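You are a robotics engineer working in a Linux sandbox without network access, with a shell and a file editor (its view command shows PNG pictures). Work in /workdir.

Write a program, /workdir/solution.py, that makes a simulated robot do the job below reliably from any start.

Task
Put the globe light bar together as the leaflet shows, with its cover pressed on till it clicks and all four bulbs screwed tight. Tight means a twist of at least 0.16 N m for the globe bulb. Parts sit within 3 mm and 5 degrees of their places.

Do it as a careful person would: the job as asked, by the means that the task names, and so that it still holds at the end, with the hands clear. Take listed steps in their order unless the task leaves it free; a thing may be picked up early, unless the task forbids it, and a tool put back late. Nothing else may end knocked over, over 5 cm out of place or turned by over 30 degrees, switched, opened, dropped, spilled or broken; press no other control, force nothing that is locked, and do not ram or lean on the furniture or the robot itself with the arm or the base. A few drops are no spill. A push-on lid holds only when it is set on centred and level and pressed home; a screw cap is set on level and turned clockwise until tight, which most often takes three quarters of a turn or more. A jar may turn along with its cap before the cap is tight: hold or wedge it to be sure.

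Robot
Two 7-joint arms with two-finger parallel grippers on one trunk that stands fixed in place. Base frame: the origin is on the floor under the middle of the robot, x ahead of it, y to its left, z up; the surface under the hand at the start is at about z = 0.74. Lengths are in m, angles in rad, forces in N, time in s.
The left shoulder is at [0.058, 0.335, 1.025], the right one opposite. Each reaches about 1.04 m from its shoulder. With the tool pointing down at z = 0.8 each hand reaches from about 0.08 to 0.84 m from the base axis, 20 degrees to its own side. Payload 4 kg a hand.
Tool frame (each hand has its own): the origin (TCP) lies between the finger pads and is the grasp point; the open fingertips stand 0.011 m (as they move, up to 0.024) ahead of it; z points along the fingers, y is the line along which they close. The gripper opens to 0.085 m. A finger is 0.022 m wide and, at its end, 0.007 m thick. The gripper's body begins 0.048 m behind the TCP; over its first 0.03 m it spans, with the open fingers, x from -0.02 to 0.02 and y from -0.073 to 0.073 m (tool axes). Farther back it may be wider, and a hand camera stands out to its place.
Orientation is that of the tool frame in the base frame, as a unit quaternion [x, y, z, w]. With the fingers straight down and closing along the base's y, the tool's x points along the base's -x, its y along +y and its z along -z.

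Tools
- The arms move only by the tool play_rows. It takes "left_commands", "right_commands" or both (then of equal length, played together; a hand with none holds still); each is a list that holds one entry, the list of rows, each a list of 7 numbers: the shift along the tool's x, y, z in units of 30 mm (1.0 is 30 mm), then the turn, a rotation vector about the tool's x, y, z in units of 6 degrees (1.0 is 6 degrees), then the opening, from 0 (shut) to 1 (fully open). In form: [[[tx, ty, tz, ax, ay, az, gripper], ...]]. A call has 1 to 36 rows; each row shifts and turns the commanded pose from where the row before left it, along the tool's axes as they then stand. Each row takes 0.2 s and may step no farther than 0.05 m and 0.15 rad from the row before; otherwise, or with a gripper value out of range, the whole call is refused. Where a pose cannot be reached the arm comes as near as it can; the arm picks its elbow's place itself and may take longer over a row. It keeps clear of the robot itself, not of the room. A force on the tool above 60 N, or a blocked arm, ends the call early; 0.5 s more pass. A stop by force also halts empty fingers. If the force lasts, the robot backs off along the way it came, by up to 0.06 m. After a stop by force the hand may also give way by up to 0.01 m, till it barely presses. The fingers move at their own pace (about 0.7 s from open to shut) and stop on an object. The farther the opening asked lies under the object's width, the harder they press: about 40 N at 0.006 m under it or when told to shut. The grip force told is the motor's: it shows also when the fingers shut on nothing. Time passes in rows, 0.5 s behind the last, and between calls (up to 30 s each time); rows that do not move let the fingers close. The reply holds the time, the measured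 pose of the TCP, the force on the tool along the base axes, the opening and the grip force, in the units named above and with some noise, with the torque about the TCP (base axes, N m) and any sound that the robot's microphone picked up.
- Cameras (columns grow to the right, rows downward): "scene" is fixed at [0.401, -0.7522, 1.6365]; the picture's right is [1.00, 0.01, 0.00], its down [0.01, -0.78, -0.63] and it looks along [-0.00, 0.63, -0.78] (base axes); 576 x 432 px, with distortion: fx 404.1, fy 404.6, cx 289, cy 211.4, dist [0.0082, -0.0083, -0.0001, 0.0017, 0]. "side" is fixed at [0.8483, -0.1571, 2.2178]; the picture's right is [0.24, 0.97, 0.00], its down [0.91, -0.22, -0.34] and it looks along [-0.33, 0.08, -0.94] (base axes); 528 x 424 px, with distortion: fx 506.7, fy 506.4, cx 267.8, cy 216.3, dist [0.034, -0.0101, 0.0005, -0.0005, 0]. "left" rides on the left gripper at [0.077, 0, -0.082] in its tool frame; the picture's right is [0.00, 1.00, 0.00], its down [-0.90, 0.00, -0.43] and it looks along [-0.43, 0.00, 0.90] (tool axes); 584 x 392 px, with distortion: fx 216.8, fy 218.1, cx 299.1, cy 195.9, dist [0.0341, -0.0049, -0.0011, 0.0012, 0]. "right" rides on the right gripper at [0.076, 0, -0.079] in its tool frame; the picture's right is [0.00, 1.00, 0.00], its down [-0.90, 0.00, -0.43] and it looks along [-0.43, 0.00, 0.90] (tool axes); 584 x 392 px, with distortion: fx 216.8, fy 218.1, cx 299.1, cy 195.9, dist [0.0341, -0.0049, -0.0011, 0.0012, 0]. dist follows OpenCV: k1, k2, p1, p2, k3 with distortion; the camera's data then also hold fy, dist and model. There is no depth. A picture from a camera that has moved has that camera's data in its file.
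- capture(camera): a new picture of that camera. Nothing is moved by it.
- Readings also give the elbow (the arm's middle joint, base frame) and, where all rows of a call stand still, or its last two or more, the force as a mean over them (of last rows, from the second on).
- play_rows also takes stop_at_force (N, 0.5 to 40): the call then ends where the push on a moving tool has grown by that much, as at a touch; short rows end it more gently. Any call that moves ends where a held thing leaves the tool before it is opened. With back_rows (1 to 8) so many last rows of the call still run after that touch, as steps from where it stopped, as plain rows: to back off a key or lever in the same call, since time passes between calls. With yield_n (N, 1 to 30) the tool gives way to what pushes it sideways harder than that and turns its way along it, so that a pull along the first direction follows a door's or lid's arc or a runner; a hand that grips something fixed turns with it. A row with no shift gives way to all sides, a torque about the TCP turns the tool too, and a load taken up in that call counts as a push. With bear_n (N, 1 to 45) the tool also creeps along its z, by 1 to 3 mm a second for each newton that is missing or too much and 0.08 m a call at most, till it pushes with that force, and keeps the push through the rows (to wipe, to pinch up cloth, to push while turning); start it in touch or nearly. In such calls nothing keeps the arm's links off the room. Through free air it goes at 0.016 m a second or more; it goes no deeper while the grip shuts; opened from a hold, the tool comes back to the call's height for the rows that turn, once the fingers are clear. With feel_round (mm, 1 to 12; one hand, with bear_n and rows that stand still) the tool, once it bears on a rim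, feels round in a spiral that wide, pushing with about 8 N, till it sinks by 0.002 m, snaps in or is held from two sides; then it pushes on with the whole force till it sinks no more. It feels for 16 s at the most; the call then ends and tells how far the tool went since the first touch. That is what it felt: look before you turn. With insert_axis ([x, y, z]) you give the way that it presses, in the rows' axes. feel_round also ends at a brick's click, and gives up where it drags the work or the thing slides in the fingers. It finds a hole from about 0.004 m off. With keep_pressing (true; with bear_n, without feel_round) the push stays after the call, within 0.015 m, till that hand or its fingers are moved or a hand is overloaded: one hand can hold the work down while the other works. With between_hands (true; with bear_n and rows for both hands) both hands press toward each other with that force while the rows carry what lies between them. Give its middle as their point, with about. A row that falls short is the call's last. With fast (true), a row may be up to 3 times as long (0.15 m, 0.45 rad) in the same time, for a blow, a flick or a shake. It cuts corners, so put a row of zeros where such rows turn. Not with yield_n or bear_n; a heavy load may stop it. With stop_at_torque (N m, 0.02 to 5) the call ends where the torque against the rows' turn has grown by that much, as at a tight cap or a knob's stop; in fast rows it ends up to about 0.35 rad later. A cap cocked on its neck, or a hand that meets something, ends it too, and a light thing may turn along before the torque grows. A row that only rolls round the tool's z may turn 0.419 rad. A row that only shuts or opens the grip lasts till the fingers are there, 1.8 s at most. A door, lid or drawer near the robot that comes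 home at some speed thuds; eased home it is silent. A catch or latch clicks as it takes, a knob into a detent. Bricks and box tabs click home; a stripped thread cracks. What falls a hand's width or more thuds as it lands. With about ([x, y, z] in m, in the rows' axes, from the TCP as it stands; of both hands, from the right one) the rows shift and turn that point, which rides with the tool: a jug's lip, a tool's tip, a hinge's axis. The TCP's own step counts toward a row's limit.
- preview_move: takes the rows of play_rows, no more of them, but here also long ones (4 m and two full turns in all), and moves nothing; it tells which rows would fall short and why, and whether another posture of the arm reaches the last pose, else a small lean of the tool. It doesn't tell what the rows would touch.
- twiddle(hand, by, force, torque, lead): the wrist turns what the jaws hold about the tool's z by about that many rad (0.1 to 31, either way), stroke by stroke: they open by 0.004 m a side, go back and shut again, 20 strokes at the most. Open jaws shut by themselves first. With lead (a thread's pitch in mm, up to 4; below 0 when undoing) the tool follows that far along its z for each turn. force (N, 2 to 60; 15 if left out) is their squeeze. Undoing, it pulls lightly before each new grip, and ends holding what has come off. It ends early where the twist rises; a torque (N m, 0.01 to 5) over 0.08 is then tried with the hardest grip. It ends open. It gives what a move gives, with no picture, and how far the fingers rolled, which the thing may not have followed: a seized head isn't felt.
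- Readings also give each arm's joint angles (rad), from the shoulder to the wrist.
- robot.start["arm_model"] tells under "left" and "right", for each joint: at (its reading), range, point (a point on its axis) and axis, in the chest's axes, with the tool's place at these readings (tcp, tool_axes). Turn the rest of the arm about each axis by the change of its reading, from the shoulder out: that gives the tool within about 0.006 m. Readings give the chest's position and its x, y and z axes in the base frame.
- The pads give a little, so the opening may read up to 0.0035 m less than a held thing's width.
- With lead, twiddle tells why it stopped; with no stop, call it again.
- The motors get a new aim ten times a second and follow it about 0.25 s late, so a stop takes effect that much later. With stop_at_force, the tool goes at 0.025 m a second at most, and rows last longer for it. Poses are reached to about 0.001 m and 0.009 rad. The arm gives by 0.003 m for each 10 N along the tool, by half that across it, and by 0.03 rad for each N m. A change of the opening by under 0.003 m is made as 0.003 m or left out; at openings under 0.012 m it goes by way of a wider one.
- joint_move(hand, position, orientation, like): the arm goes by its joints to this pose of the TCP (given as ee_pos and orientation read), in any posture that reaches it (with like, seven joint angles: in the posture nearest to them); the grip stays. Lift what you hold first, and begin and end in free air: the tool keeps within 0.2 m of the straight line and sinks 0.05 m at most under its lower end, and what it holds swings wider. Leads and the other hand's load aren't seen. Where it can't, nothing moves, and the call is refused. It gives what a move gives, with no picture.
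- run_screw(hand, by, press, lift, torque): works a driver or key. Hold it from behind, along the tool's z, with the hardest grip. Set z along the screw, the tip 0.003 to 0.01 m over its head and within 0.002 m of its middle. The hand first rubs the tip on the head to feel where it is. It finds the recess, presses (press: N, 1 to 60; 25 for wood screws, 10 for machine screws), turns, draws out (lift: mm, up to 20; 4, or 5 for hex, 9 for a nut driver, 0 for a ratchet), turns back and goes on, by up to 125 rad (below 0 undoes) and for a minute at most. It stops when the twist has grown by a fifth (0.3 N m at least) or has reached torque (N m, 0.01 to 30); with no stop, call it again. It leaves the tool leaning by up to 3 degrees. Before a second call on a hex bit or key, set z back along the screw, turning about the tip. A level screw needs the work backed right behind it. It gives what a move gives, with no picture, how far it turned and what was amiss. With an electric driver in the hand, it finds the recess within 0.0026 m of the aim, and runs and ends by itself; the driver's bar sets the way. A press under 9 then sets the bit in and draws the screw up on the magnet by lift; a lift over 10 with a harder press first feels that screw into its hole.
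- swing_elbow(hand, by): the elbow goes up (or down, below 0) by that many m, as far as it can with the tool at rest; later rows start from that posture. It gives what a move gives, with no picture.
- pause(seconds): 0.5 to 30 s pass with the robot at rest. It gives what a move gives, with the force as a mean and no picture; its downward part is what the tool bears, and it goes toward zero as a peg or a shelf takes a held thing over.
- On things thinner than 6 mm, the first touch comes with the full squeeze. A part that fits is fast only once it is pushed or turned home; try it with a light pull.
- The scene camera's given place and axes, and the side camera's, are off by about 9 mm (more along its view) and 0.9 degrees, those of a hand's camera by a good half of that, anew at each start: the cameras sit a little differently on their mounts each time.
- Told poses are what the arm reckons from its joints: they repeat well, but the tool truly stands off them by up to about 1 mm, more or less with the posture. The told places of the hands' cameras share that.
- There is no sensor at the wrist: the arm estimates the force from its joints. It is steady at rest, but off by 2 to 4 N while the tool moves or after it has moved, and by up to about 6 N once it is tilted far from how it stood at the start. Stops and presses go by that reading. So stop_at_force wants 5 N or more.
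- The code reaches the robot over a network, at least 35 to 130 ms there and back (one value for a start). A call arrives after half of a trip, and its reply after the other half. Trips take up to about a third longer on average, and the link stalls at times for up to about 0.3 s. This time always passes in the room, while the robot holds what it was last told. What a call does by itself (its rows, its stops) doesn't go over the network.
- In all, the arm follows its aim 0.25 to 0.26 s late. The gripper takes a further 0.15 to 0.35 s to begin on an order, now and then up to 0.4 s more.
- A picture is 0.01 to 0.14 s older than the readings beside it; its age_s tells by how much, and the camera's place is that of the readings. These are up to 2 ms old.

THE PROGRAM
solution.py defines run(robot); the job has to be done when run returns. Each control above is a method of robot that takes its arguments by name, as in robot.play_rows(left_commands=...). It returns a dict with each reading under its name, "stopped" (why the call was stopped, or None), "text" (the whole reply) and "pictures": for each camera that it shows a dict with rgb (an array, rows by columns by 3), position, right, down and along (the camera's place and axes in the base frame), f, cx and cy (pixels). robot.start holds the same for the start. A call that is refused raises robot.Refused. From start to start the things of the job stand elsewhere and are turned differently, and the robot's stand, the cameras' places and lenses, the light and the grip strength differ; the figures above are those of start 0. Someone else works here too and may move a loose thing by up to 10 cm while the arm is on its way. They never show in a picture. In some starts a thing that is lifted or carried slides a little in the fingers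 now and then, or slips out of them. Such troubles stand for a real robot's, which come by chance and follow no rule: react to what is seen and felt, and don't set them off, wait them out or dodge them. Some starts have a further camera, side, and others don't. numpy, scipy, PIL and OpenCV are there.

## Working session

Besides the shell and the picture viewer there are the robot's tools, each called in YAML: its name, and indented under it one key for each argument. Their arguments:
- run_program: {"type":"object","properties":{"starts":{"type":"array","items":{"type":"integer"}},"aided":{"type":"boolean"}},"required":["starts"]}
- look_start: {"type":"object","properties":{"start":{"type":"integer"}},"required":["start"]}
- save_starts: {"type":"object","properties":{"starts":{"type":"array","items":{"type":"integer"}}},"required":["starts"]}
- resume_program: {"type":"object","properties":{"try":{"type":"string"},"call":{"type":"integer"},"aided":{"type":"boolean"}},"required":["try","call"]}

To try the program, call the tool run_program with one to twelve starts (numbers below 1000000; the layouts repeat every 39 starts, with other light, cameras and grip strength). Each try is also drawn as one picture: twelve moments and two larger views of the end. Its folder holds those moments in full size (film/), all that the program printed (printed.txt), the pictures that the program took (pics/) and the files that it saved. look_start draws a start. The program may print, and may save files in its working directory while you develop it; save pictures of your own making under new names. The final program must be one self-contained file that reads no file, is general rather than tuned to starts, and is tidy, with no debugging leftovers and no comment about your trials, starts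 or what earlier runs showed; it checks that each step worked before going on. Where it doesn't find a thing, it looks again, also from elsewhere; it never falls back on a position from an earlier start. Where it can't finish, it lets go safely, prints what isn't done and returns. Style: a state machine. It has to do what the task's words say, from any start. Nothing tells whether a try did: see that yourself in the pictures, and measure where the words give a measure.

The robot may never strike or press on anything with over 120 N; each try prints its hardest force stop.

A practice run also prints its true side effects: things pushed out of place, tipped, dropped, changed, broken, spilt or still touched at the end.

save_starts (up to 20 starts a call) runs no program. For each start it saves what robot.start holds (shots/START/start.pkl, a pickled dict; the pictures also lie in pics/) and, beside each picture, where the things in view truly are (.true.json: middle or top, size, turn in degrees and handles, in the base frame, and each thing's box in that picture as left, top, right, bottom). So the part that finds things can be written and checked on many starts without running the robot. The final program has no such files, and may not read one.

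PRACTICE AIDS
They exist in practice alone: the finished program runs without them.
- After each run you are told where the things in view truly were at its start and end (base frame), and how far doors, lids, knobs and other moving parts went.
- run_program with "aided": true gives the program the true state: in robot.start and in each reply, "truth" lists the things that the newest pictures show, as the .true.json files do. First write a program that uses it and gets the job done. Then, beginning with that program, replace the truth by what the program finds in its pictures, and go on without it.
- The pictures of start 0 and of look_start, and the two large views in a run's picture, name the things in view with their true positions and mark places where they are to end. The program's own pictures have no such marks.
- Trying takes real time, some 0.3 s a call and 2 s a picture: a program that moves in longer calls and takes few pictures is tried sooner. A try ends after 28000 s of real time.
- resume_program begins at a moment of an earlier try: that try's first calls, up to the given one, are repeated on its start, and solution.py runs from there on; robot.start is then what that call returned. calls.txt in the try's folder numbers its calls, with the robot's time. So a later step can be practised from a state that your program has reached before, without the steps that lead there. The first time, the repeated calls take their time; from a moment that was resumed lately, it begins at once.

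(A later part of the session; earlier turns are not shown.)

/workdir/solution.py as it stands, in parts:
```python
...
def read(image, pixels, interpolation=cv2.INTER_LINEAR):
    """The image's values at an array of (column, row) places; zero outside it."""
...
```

run_program:
  starts: [312,313,314,315,316,320,321,322,323,325,326,332]
  aided: false

```text
start 312: the program ran to its end; ended at 998 s after 396 calls; force stops 0; side effects: none; picture: runs/034_start312/film.png
truly, at the start (base frame, m): porcelain lampholder middle [0.443, 0.448, 0.762], turned 153.0 degrees; brass sleeve middle [0.545, 0.042, 0.753], turned 93.0 degrees; porcelain lampholder middle [0.425, 0.122, 0.762], turned 24.0 degrees; brass sleeve middle [0.685, 0.386, 0.753], turned -73.0 degrees; porcelain lampholder middle [0.363, -0.423, 0.762], turned -175.0 degrees; brass sleeve middle [0.547, -0.051, 0.753], turned 144.0 degrees; porcelain lampholder middle [0.435, -0.487, 0.762], turned 61.0 degrees; brass sleeve middle [0.475, -0.285, 0.753], turned 102.0 degrees; chrome cover middle [0.345, -0.065, 0.75], turned -88.0 degrees; globe bulb middle [0.346, 0.185, 0.76], turned -49.0 degrees; globe bulb middle [0.613, 0.504, 0.76], turned 168.0 degrees; globe bulb middle [0.428, -0.097, 0.76], turned -103.0 degrees; globe bulb middle [0.436, -0.348, 0.76], turned 81.0 degrees; light bar leaflet middle [0.747, 0.055, 0.873], turned -73.0 degrees; wire nut pot cap middle [0.877, 0.476, 0.792], turned -92.0 degrees; wire nut pot middle [0.877, 0.476, 0.768], turned -92.0 degrees
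truly, at the end (base frame, m): porcelain lampholder middle [0.488, 0.047, 0.766], turned 90.0 degrees; brass sleeve middle [0.488, 0.143, 0.776], turned 93.0 degrees; porcelain lampholder middle [0.488, 0.142, 0.766], turned -2.0 degrees; brass sleeve middle [0.488, -0.047, 0.776], turned -117.0 degrees; porcelain lampholder middle [0.488, -0.142, 0.766], turned 179.0 degrees; brass sleeve middle [0.488, 0.048, 0.776], turned 144.0 degrees; porcelain lampholder middle [0.488, -0.047, 0.766], turned 89.0 degrees; brass sleeve middle [0.488, -0.143, 0.776], turned 110.0 degrees; chrome cover middle [0.488, 0.0, 0.753], turned -90.0 degrees; globe bulb middle [0.488, 0.142, 0.807], turned -140.0 degrees; globe bulb middle [0.488, -0.047, 0.807], turned 47.0 degrees; globe bulb middle [0.488, 0.047, 0.807], turned 46.0 degrees; globe bulb middle [0.488, -0.142, 0.807], turned 155.0 degrees
carry: stopped in row 5 (right hand): the held thing left the tool; the commanded pose is now the measured one
Done.

start 313: the program ran to its end; ended at 939 s after 355 calls; force stops 0; side effects: none; picture: runs/034_start313/film.png
truly, at the start (base frame, m): porcelain lampholder middle [0.538, 0.249, 0.762], turned 47.0 degrees; brass sleeve middle [0.439, 0.297, 0.753], turned -90.0 degrees; porcelain lampholder middle [0.446, 0.36, 0.762], turned 121.0 degrees; brass sleeve middle [0.713, 0.301, 0.753], turned 88.0 degrees; porcelain lampholder middle [0.465, -0.288, 0.762], turned -98.0 degrees; brass sleeve middle [0.81, -0.233, 0.753], turned 51.0 degrees; porcelain lampholder middle [0.345, -0.129, 0.762], turned 99.0 degrees; brass sleeve middle [0.668, -0.198, 0.753], turned -13.0 degrees; chrome cover middle [0.437, -0.033, 0.75], turned 90.0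 degrees; globe bulb middle [0.468, 0.471, 0.76], turned 119.0 degrees; globe bulb middle [0.667, 0.112, 0.76], turned -16.0 degrees; globe bulb middle [0.569, -0.308, 0.76], turned 73.0 degrees; globe bulb middle [0.471, -0.418, 0.76], turned -36.0 degrees
truly, at the end (base frame, m): porcelain lampholder middle [0.538, 0.143, 0.766], turned 89.0 degrees; brass sleeve middle [0.538, 0.143, 0.776], turned -105.0 degrees; porcelain lampholder middle [0.538, 0.047, 0.766], turned 90.0 degrees; brass sleeve middle [0.538, 0.048, 0.776], turned 60.0 degrees; porcelain lampholder middle [0.538, -0.048, 0.766], turned -91.0 degrees; brass sleeve middle [0.538, -0.047, 0.776], turned 66.0 degrees; porcelain lampholder middle [0.538, -0.142, 0.766], turned 89.0 degrees; brass sleeve middle [0.537, -0.142, 0.776], turned 2.0 degrees; chrome cover middle [0.538, 0.0, 0.753], turned 90.0 degrees; globe bulb middle [0.538, 0.143, 0.807], turned 102.0 degrees; globe bulb middle [0.538, 0.047, 0.807], turned -135.0 degrees; globe bulb middle [0.538, -0.048, 0.807], turned 138.0 degrees; globe bulb middle [0.538, -0.142, 0.807], turned -67.0 degrees
Done.

start 314: the program ran to its end; ended at 1014 s after 372 calls; force stops 0; side effects: none; picture: runs/034_start314/film.png
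truly, at the start (base frame, m): porcelain lampholder middle [0.472, 0.2, 0.762], turned -42.0 degrees; brass sleeve middle [0.373, 0.237, 0.753], turned -55.0 degrees; porcelain lampholder middle [0.398, 0.12, 0.762], turned -153.0 degrees; brass sleeve middle [0.487, 0.28, 0.753], turned -39.0 degrees; porcelain lampholder middle [0.61, 0.017, 0.762], turned 158.0 degrees; brass sleeve middle [0.461, -0.563, 0.753], turned -161.0 degrees; porcelain lampholder middle [0.476, -0.148, 0.762], turned -136.0 degrees; brass sleeve middle [0.735, -0.506, 0.753], turned -103.0 degrees; chrome cover middle [0.374, -0.13, 0.75], turned -95.0 degrees; globe bulb middle [0.617, 0.095, 0.76], turned -158.0 degrees; globe bulb middle [0.679, 0.354, 0.76], turned -96.0 degrees; globe bulb middle [0.408, -0.446, 0.76], turned 33.0 degrees; globe bulb middle [0.523, -0.315, 0.768], turned -82.0 degrees; light bar leaflet middle [0.848, -0.031, 0.873], turned -96.0 degrees
truly, at the end (base frame, m): porcelain lampholder middle [0.538, 0.042, 0.766], turned -89.0 degrees; brass sleeve middle [0.538, 0.043, 0.776], turned -70.0 degrees; porcelain lampholder middle [0.538, -0.053, 0.766], turned 180.0 degrees; brass sleeve middle [0.538, -0.052, 0.776], turned -66.0 degrees; porcelain lampholder middle [0.538, -0.148, 0.766], turned -180.0 degrees; brass sleeve middle [0.538, -0.243, 0.776], turned -116.0 degrees; porcelain lampholder middle [0.538, -0.243, 0.766], turned -179.0 degrees; brass sleeve middle [0.538, -0.148, 0.776], turned -73.0 degrees; chrome cover middle [0.538, -0.1, 0.753], turned -90.0 degrees; globe bulb middle [0.538, 0.042, 0.807], turned 175.0 degrees; globe bulb middle [0.538, -0.053, 0.807], turned -170.0 degrees; globe bulb middle [0.538, -0.243, 0.807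], turned 123.0 degrees; globe bulb middle [0.538, -0.148, 0.807], turned 74.0 degrees
Done.

start 315: the program ran to its end; ended at 912 s after 357 calls; force stops 0; side effects: none; picture: runs/034_start315/film.png
truly, at the start (base frame, m): porcelain lampholder middle [0.479, -0.243, 0.762], turned 82.0 degrees; brass sleeve middle [0.921, -0.359, 0.753], turned 123.0 degrees; porcelain lampholder middle [0.52, -0.202, 0.762], turned -131.0 degrees; brass sleeve middle [0.878, -0.311, 0.753], turned 165.0 degrees; porcelain lampholder middle [0.497, -0.759, 0.762], turned -47.0 degrees; brass sleeve middle [0.244, -0.592, 0.753], turned 115.0 degrees; porcelain lampholder middle [0.317, -0.512, 0.762], turned 123.0 degrees; brass sleeve middle [0.219, -0.784, 0.753], turned -160.0 degrees; chrome cover middle [0.507, -0.34, 0.75], turned 45.0 degrees; globe bulb middle [0.648, -0.509, 0.76], turned -160.0 degrees; globe bulb middle [0.702, -0.113, 0.76], turned -175.0 degrees; globe bulb middle [0.219, -0.501, 0.76], turned -117.0 degrees; globe bulb middle [0.415, -0.634, 0.76], turned 108.0 degrees; light bar leaflet middle [0.734, -0.626, 0.873], turned -141.0 degrees
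truly, at the end (base frame, m): porcelain lampholder middle [0.488, -0.485, 0.766], turned 44.0 degrees; brass sleeve middle [0.623, -0.35, 0.776], turned 94.0 degrees; porcelain lampholder middle [0.555, -0.418, 0.766], turned -134.0 degrees; brass sleeve middle [0.555, -0.417, 0.776], turned 135.0 degrees; porcelain lampholder middle [0.623, -0.351, 0.766], turned -45.0 degrees; brass sleeve middle [0.421, -0.552, 0.776], turned 145.0 degrees; porcelain lampholder middle [0.421, -0.552, 0.766], turned 136.0 degrees; brass sleeve middle [0.488, -0.485, 0.776], turned -115.0 degrees; chrome cover middle [0.522, -0.451, 0.753], turned 45.0 degrees; globe bulb middle [0.488, -0.485, 0.807], turned -102.0 degrees; globe bulb middle [0.623, -0.351, 0.807], turned -98.0 degrees; globe bulb middle [0.421, -0.552, 0.807], turned -147.0 degrees; globe bulb middle [0.555, -0.418, 0.807], turned 172.0 degrees
Done.

start 316: the program ran to its end; ended at 901 s after 352 calls; force stops 0; side effects: none; picture: runs/034_start316/film.png
truly, at the start (base frame, m): porcelain lampholder middle [0.651, 0.119, 0.762], turned 79.0 degrees; brass sleeve middle [0.443, 0.139, 0.753], turned -55.0 degrees; porcelain lampholder middle [0.678, 0.386, 0.762], turned 161.0 degrees; brass sleeve middle [0.394, -0.036, 0.753], turned 23.0 degrees; porcelain lampholder middle [0.516, -0.418, 0.762], turned -95.0 degrees; brass sleeve middle [0.538, -0.171, 0.753], turned 4.0 degrees; porcelain lampholder middle [0.765, -0.39, 0.762], turned 35.0 degrees; brass sleeve middle [0.672, -0.16, 0.753], turned 152.0 degrees; chrome cover middle [0.468, -0.1, 0.75], turned -90.0 degrees; globe bulb middle [0.686, 0.072, 0.76], turned 4.0 degrees; globe bulb middle [0.868,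 0.158, 0.76], turned 5.0 degrees; globe bulb middle [0.673, -0.281, 0.76], turned 30.0 degrees; globe bulb middle [0.533, -0.515, 0.76], turned 49.0 degrees
truly, at the end (base frame, m): porcelain lampholder middle [0.588, 0.043, 0.766], turned 90.0 degrees; brass sleeve middle [0.588, 0.043, 0.776], turned -69.0 degrees; porcelain lampholder middle [0.588, -0.052, 0.766], turned 91.0 degrees; brass sleeve middle [0.587, -0.148, 0.776], turned 29.0 degrees; porcelain lampholder middle [0.588, -0.243, 0.766], turned -90.0 degrees; brass sleeve middle [0.588, -0.243, 0.776], turned -11.0 degrees; porcelain lampholder middle [0.588, -0.148, 0.766], turned 0.0 degrees; brass sleeve middle [0.588, -0.053, 0.776], turned 166.0 degrees; chrome cover middle [0.588, -0.1, 0.753], turned -90.0 degrees; globe bulb middle [0.588, -0.052, 0.807], turned -7.0 degrees; globe bulb middle [0.588, 0.043, 0.807], turned -54.0 degrees; globe bulb middle [0.588, -0.243, 0.807], turned 119.0 degrees; globe bulb middle [0.588, -0.148, 0.807], turned 124.0 degrees
carry: stopped in row 5 (right hand): the held thing left the tool; the commanded pose is now the measured one
Done.

start 320: the program ran to its end; ended at 1194 s after 516 calls; force stops 0; side effects: none; picture: runs/034_start320/film.png
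truly, at the start (base frame, m): porcelain lampholder middle [0.728, 0.162, 0.762], turned -28.0 degrees; brass sleeve middle [0.516, 0.507, 0.753], turned -130.0 degrees; porcelain lampholder middle [0.644, 0.362, 0.762], turned -9.0 degrees; brass sleeve middle [0.573, 0.062, 0.753], turned -4.0 degrees; porcelain lampholder middle [0.476, -0.295, 0.762], turned 88.0 degrees; brass sleeve middle [0.705, 0.002, 0.753], turned 70.0 degrees; porcelain lampholder middle [0.777, -0.158, 0.762], turned -37.0 degrees; brass sleeve middle [0.598, -0.397, 0.753], turned -3.0 degrees; chrome cover middle [0.475, 0.019, 0.75], turned -90.0 degrees; globe bulb middle [0.755, 0.281, 0.76], turned 36.0 degrees; globe bulb middle [0.682, 0.506, 0.76], turned 21.0 degrees; globe bulb middle [0.867, -0.322, 0.76], turned -172.0 degrees; globe bulb middle [0.683, -0.115, 0.766], turned -44.0 degrees
truly, at the end (base frame, m): porcelain lampholder middle [0.638, 0.098, 0.766], turned 0.0 degrees; brass sleeve middle [0.638, 0.097, 0.776], turned -178.0 degrees; porcelain lampholder middle [0.638, 0.192, 0.766], turned 0.0 degrees; brass sleeve middle [0.638, 0.193, 0.776], turned 12.0 degrees; porcelain lampholder middle [0.638, -0.093, 0.766], turned 90.0 degrees; brass sleeve middle [0.638, 0.003, 0.776], turned 67.0 degrees; porcelain lampholder middle [0.638, 0.003, 0.766], turned 0.0 degrees; brass sleeve middle [0.638, -0.092, 0.776], turned 27.0 degrees; chrome cover middle [0.638, 0.05, 0.753], turned -90.0 degrees; globe bulb middle [0.638, 0.098, 0.807], turned 64.0 degrees; globe bulb middle [0.638, 0.192, 0.807], turned -22.0 degrees; globe bulb middle [0.638, 0.003, 0.807], turned -72.0 degrees; globe bulb middle [0.638, -0.093, 0.807], turned 119.0 degrees
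carry: stopped in row 10 (right hand): the held thing left the tool; the commanded pose is now the measured one
carry: stopped in row 4 (right hand): the held thing left the tool; the commanded pose is now the measured one
carry: stopped in row 5 (right hand): the held thing left the tool; the commanded pose is now the measured one
Done.

start 321: the program ran to its end; ended at 879 s after 337 calls; force stops 0; side effects: none; picture: runs/034_start321/film.png
truly, at the start (base frame, m): porcelain lampholder middle [0.478, 0.464, 0.762], turned -151.0 degrees; brass sleeve middle [0.377, 0.362, 0.753], turned -37.0 degrees; porcelain lampholder middle [0.518, 0.301, 0.762], turned 59.0 degrees; brass sleeve middle [0.428, 0.293, 0.753], turned -39.0 degrees; porcelain lampholder middle [0.43, -0.339, 0.762], turned 63.0 degrees; brass sleeve middle [0.482, -0.1, 0.753], turned -24.0 degrees; porcelain lampholder middle [0.52, -0.424, 0.762], turned -26.0 degrees; brass sleeve middle [0.38, -0.23, 0.753], turned -155.0 degrees; chrome cover middle [0.394, 0.064, 0.75], turned -93.0 degrees; globe bulb middle [0.63, 0.014, 0.76], turned 112.0 degrees; globe bulb middle [0.615, 0.508, 0.76], turned 112.0 degrees; globe bulb middle [0.606, -0.197, 0.76], turned 113.0 degrees; globe bulb middle [0.485, -0.269, 0.76], turned 178.0 degrees; light bar leaflet middle [0.797, 0.101, 0.873], turned -91.0 degrees
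truly, at the end (base frame, m): porcelain lampholder middle [0.538, 0.142, 0.766], turned -179.0 degrees; brass sleeve middle [0.538, 0.142, 0.776], turned -67.0 degrees; porcelain lampholder middle [0.538, 0.047, 0.766], turned 0.0 degrees; brass sleeve middle [0.538, 0.047, 0.776], turned -68.0 degrees; porcelain lampholder middle [0.538, -0.143, 0.766], turned 91.0 degrees; brass sleeve middle [0.538, -0.142, 0.776], turned -24.0 degrees; porcelain lampholder middle [0.538, -0.048, 0.766], turned 0.0 degrees; brass sleeve middle [0.538, -0.047, 0.776], turned -140.0 degrees; chrome cover middle [0.538, 0.0, 0.753], turned -90.0 degrees; globe bulb middle [0.538, 0.047, 0.807], turned 157.0 degrees; globe bulb middle [0.538, 0.142, 0.807], turned 103.0 degrees; globe bulb middle [0.538, -0.048, 0.807], turned 159.0 degrees; globe bulb middle [0.538, -0.143, 0.807], turned 168.0 degrees
Done.

start 322: the program ran to its end; ended at 1027 s after 415 calls; force stops 0; side effects: none; picture: runs/034_start322/film.png
truly, at the start (base frame, m): porcelain lampholder middle [0.711, 0.344, 0.762], turned 63.0 degrees; brass sleeve middle [0.652, -0.096, 0.753], turned 88.0 degrees; porcelain lampholder middle [0.857, 0.149, 0.762], turned 34.0 degrees; brass sleeve middle [0.439, 0.173, 0.753], turned -161.0 degrees; porcelain lampholder middle [0.579, -0.511, 0.762], turned 1.0 degrees; brass sleeve middle [0.653, -0.283, 0.753], turned 157.0 degrees; porcelain lampholder middle [0.48, -0.481, 0.762], turned 87.0 degrees; brass sleeve middle [0.669, -0.576, 0.753], turned 161.0 degrees; chrome cover middle [0.478, -0.142, 0.75], turned -74.0 degrees; globe bulb middle [0.615, 0.129, 0.76], turned 56.0 degrees; globe bulb middle [0.536, 0.265,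 0.76], turned 131.0 degrees; globe bulb middle [0.477, -0.419, 0.76], turned -12.0 degrees; globe bulb middle [0.772, -0.413, 0.76], turned -81.0 degrees
truly, at the end (base frame, m): porcelain lampholder middle [0.588, 0.042, 0.766], turned 1.0 degrees; brass sleeve middle [0.588, -0.147, 0.776], turned 89.0 degrees; porcelain lampholder middle [0.588, -0.053, 0.766], turned 0.0 degrees; brass sleeve middle [0.588, 0.042, 0.776], turned -162.0 degrees; porcelain lampholder middle [0.588, -0.148, 0.766], turned 0.0 degrees; brass sleeve middle [0.588, -0.243, 0.776], turned 156.0 degrees; porcelain lampholder middle [0.588, -0.243, 0.766], turned 90.0 degrees; brass sleeve middle [0.588, -0.053, 0.776], turned -157.0 degrees; chrome cover middle [0.588, -0.1, 0.753], turned -90.0 degrees; globe bulb middle [0.588, -0.148, 0.807], turned 172.0 degrees; globe bulb middle [0.588, 0.042, 0.807], turned 58.0 degrees; globe bulb middle [0.588, -0.243, 0.807], turned -73.0 degrees; globe bulb middle [0.588, -0.053, 0.807], turned -70.0 degrees
Done.

start 323: the program ran to its end; ended at 1011 s after 413 calls; force stops 0; side effects: none; picture: runs/034_start323/film.png
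truly, at the start (base frame, m): porcelain lampholder middle [0.541, 0.382, 0.762], turned -75.0 degrees; brass sleeve middle [0.539, 0.2, 0.753], turned -17.0 degrees; porcelain lampholder middle [0.708, 0.068, 0.762], turned 81.0 degrees; brass sleeve middle [0.587, 0.044, 0.753], turned -105.0 degrees; porcelain lampholder middle [0.448, -0.114, 0.762], turned 168.0 degrees; brass sleeve middle [0.526, -0.3, 0.753], turned -114.0 degrees; porcelain lampholder middle [0.589, -0.237, 0.762], turned -10.0 degrees; brass sleeve middle [0.73, -0.167, 0.753], turned -66.0 degrees; chrome cover middle [0.521, -0.026, 0.75], turned -90.0 degrees; globe bulb middle [0.76, 0.191, 0.76], turned 107.0 degrees; globe bulb middle [0.857, 0.426, 0.76], turned 56.0 degrees; globe bulb middle [0.787, -0.374, 0.76], turned -57.0 degrees; globe bulb middle [0.699, -0.028, 0.76], turned -179.0 degrees
truly, at the end (base frame, m): porcelain lampholder middle [0.638, 0.143, 0.766], turned -90.0 degrees; brass sleeve middle [0.638, 0.142, 0.776], turned -16.0 degrees; porcelain lampholder middle [0.638, 0.047, 0.766], turned 91.0 degrees; brass sleeve middle [0.638, -0.047, 0.776], turned -120.0 degrees; porcelain lampholder middle [0.638, -0.048, 0.766], turned 179.0 degrees; brass sleeve middle [0.638, -0.142, 0.776], turned -99.0 degrees; porcelain lampholder middle [0.638, -0.142, 0.766], turned 1.0 degrees; brass sleeve middle [0.638, 0.048, 0.776], turned -77.0 degrees; chrome cover middle [0.638, 0.0, 0.753], turned -90.0 degrees; globe bulb middle [0.638, 0.047, 0.807], turned 75.0 degrees; globe bulb middle [0.638, 0.143, 0.807], turned 70.0 degrees; globe bulb middle [0.638, -0.048, 0.807], turned 29.0 degrees; globe bulb middle [0.638, -0.142, 0.807], turned 110.0 degrees
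Done.

start 325: the program ran to its end; ended at 934 s after 384 calls; force stops 0; side effects: none; picture: runs/034_start325/film.png
truly, at the start (base frame, m): porcelain lampholder middle [0.462, 0.292, 0.762], turned 103.0 degrees; brass sleeve middle [0.337, 0.38, 0.753], turned 102.0 degrees; porcelain lampholder middle [0.549, 0.072, 0.762], turned 22.0 degrees; brass sleeve middle [0.718, 0.418, 0.753], turned -148.0 degrees; porcelain lampholder middle [0.339, -0.228, 0.762], turned 72.0 degrees; brass sleeve middle [0.363, -0.164, 0.753], turned 50.0 degrees; porcelain lampholder middle [0.561, -0.153, 0.762], turned 92.0 degrees; brass sleeve middle [0.471, -0.451, 0.753], turned -166.0 degrees; chrome cover middle [0.371, 0.102, 0.75], turned -89.0 degrees; globe bulb middle [0.389, 0.495, 0.76], turned 64.0 degrees; globe bulb middle [0.583, 0.205, 0.76], turned 9.0 degrees; globe bulb middle [0.623, -0.304, 0.76], turned 77.0 degrees; globe bulb middle [0.708, -0.363, 0.76], turned 33.0 degrees; light bar leaflet middle [0.706, 0.033, 0.873], turned -90.0 degrees
truly, at the end (base frame, m): porcelain lampholder middle [0.488, 0.142, 0.766], turned 89.0 degrees; brass sleeve middle [0.488, 0.143, 0.776], turned 59.0 degrees; porcelain lampholder middle [0.488, 0.047, 0.766], turned 0.0 degrees; brass sleeve middle [0.487, 0.048, 0.776], turned 171.0 degrees; porcelain lampholder middle [0.488, -0.143, 0.766], turned 90.0 degrees; brass sleeve middle [0.488, -0.142, 0.776], turned 51.0 degrees; porcelain lampholder middle [0.488, -0.048, 0.766], turned 89.0 degrees; brass sleeve middle [0.488, -0.048, 0.776], turned -120.0 degrees; chrome cover middle [0.488, 0.0, 0.753], turned -90.0 degrees; globe bulb middle [0.488, 0.142, 0.807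], turned 59.0 degrees; globe bulb middle [0.488, 0.047, 0.807], turned -87.0 degrees; globe bulb middle [0.488, -0.048, 0.807], turned 129.0 degrees; globe bulb middle [0.488, -0.143, 0.807], turned 118.0 degrees
Done.

start 326: the program ran to its end; ended at 893 s after 341 calls; force stops 0; side effects: none; picture: runs/034_start326/film.png
truly, at the start (base frame, m): porcelain lampholder middle [0.721, -0.042, 0.762], turned 44.0 degrees; brass sleeve middle [0.597, 0.218, 0.753], turned 124.0 degrees; porcelain lampholder middle [0.509, 0.234, 0.762], turned 85.0 degrees; brass sleeve middle [0.539, 0.362, 0.753], turned 104.0 degrees; porcelain lampholder middle [0.551, -0.329, 0.762], turned 109.0 degrees; brass sleeve middle [0.816, -0.303, 0.753], turned 122.0 degrees; porcelain lampholder middle [0.589, -0.395, 0.762], turned -166.0 degrees; brass sleeve middle [0.442, -0.349, 0.753], turned 9.0 degrees; chrome cover middle [0.455, -0.078, 0.75], turned -99.0 degrees; globe bulb middle [0.698, 0.077, 0.76], turned 25.0 degrees; globe bulb middle [0.627, 0.402, 0.76], turned -126.0 degrees; globe bulb middle [0.711, -0.158, 0.76], turned -32.0 degrees; globe bulb middle [0.799, -0.375, 0.76], turned 92.0 degrees
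truly, at the end (base frame, m): porcelain lampholder middle [0.588, -0.002, 0.766], turned 90.0 degrees; brass sleeve middle [0.588, 0.092, 0.776], turned 108.0 degrees; porcelain lampholder middle [0.588, 0.092, 0.766], turned 88.0 degrees; brass sleeve middle [0.588, -0.002, 0.776], turned 74.0 degrees; porcelain lampholder middle [0.588, -0.193, 0.766], turned 90.0 degrees; brass sleeve middle [0.588, -0.098, 0.776], turned 137.0 degrees; porcelain lampholder middle [0.588, -0.098, 0.766], turned -179.0 degrees; brass sleeve middle [0.588, -0.192, 0.776], turned 24.0 degrees; chrome cover middle [0.588, -0.05, 0.753], turned -90.0 degrees; globe bulb middle [0.588, -0.098, 0.807], turned 115.0 degrees; globe bulb middle [0.588, 0.092, 0.807], turned -172.0 degrees; globe bulb middle [0.588, -0.193, 0.807], turned -63.0 degrees; globe bulb middle [0.588, -0.002, 0.807], turned 166.0 degrees
Done.

start 332: the program ran to its end; ended at 1006 s after 387 calls; force stops 0; side effects: none; picture: runs/034_start332/film.png
truly, at the start (base frame, m): porcelain lampholder middle [0.524, 0.28, 0.762], turned -68.0 degrees; brass sleeve middle [0.592, 0.39, 0.753], turned -100.0 degrees; porcelain lampholder middle [0.903, 0.312, 0.762], turned 138.0 degrees; brass sleeve middle [0.755, 0.214, 0.753], turned 1.0 degrees; porcelain lampholder middle [0.715, -0.408, 0.762], turned 168.0 degrees; brass sleeve middle [0.575, -0.377, 0.753], turned 71.0 degrees; porcelain lampholder middle [0.537, 0.007, 0.762], turned 61.0 degrees; brass sleeve middle [0.644, -0.292, 0.753], turned -10.0 degrees; chrome cover middle [0.613, 0.078, 0.75], turned -88.0 degrees; globe bulb middle [0.746, 0.537, 0.76], turned -30.0 degrees; globe bulb middle [0.764, 0.149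, 0.76], turned 60.0 degrees; globe bulb middle [0.561, -0.293, 0.76], turned -38.0 degrees; globe bulb middle [0.73, 0.019, 0.766], turned 25.0 degrees
truly, at the end (base frame, m): porcelain lampholder middle [0.688, 0.192, 0.766], turned -89.0 degrees; brass sleeve middle [0.688, 0.192, 0.776], turned -132.0 degrees; porcelain lampholder middle [0.688, 0.002, 0.766], turned 91.0 degrees; brass sleeve middle [0.688, 0.098, 0.776], turned -14.0 degrees; porcelain lampholder middle [0.688, -0.093, 0.766], turned -179.0 degrees; brass sleeve middle [0.688, -0.093, 0.776], turned 104.0 degrees; porcelain lampholder middle [0.688, 0.097, 0.766], turned 90.0 degrees; brass sleeve middle [0.688, 0.003, 0.776], turned 20.0 degrees; chrome cover middle [0.688, 0.05, 0.753], turned -90.0 degrees; globe bulb middle [0.688, 0.192, 0.807], turned -118.0 degrees; globe bulb middle [0.688, 0.002, 0.807], turned 99.0 degrees; globe bulb middle [0.688, -0.093, 0.807], turned -81.0 degrees; globe bulb middle [0.688, 0.097, 0.807], turned -121.0 degrees
Done.
```

View /workdir/runs/034_start320/film.png

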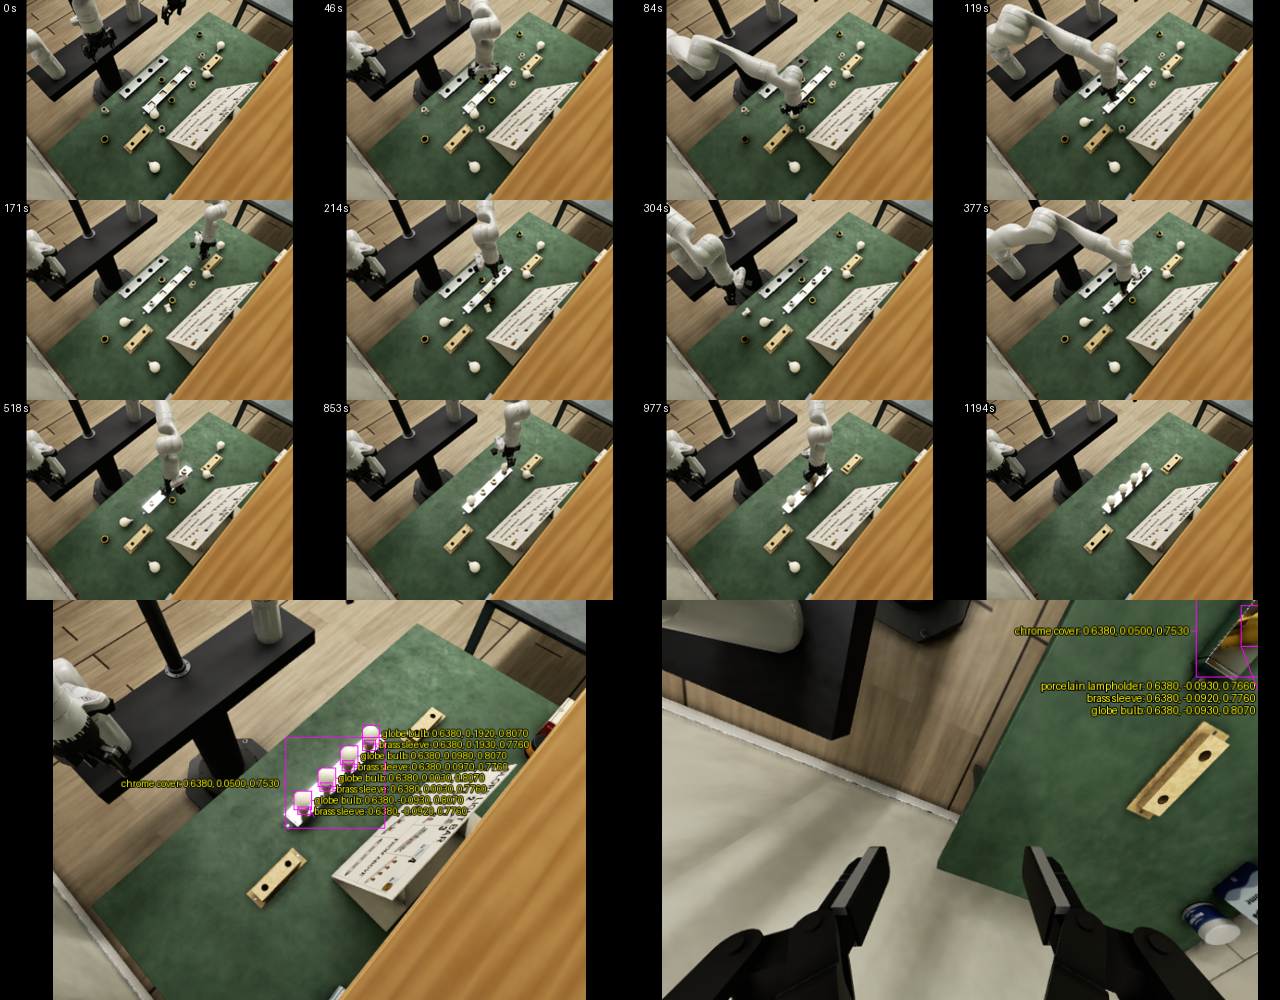

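```bash
cd /workdir && cmp solution.py runs/034_start320/solution.py && echo "solution.py is the file that ran" && grep -nE "truth|open\(|pickle|imwrite|log\(|TODO|\btrial|earlier run|start [0-9]" solution.py | grep -v "np.log"; grep -n "print(" solution.py; python3 - <<'EOF'
import ast,re
s=open('/workdir/solution.py').read(); t=ast.parse(s)
names=[n.name for n in ast.walk(t) if isinstance(n,(ast.FunctionDef,ast.ClassDef))]+[x.id for n in t.body if isinstance(n,ast.Assign) for tg in n.targets for x in ast.walk(tg) if isinstance(x,ast.Name)]
print('unused:',[n for n in set(names) if len(re.findall(r'\b%s\b'%n,s))<2 and not n.startswith('__')])
EOF
```

```text
solution.py is the file that ran
1546:                print(f"{state.__name__}: {trouble}")
2074:            print("Not done: the light bar was not found.")
2083:                print(f"finish: {trouble}")
2089:        print("Not done: " + "; ".join(missing) if missing else "Done.")
unused: []
```

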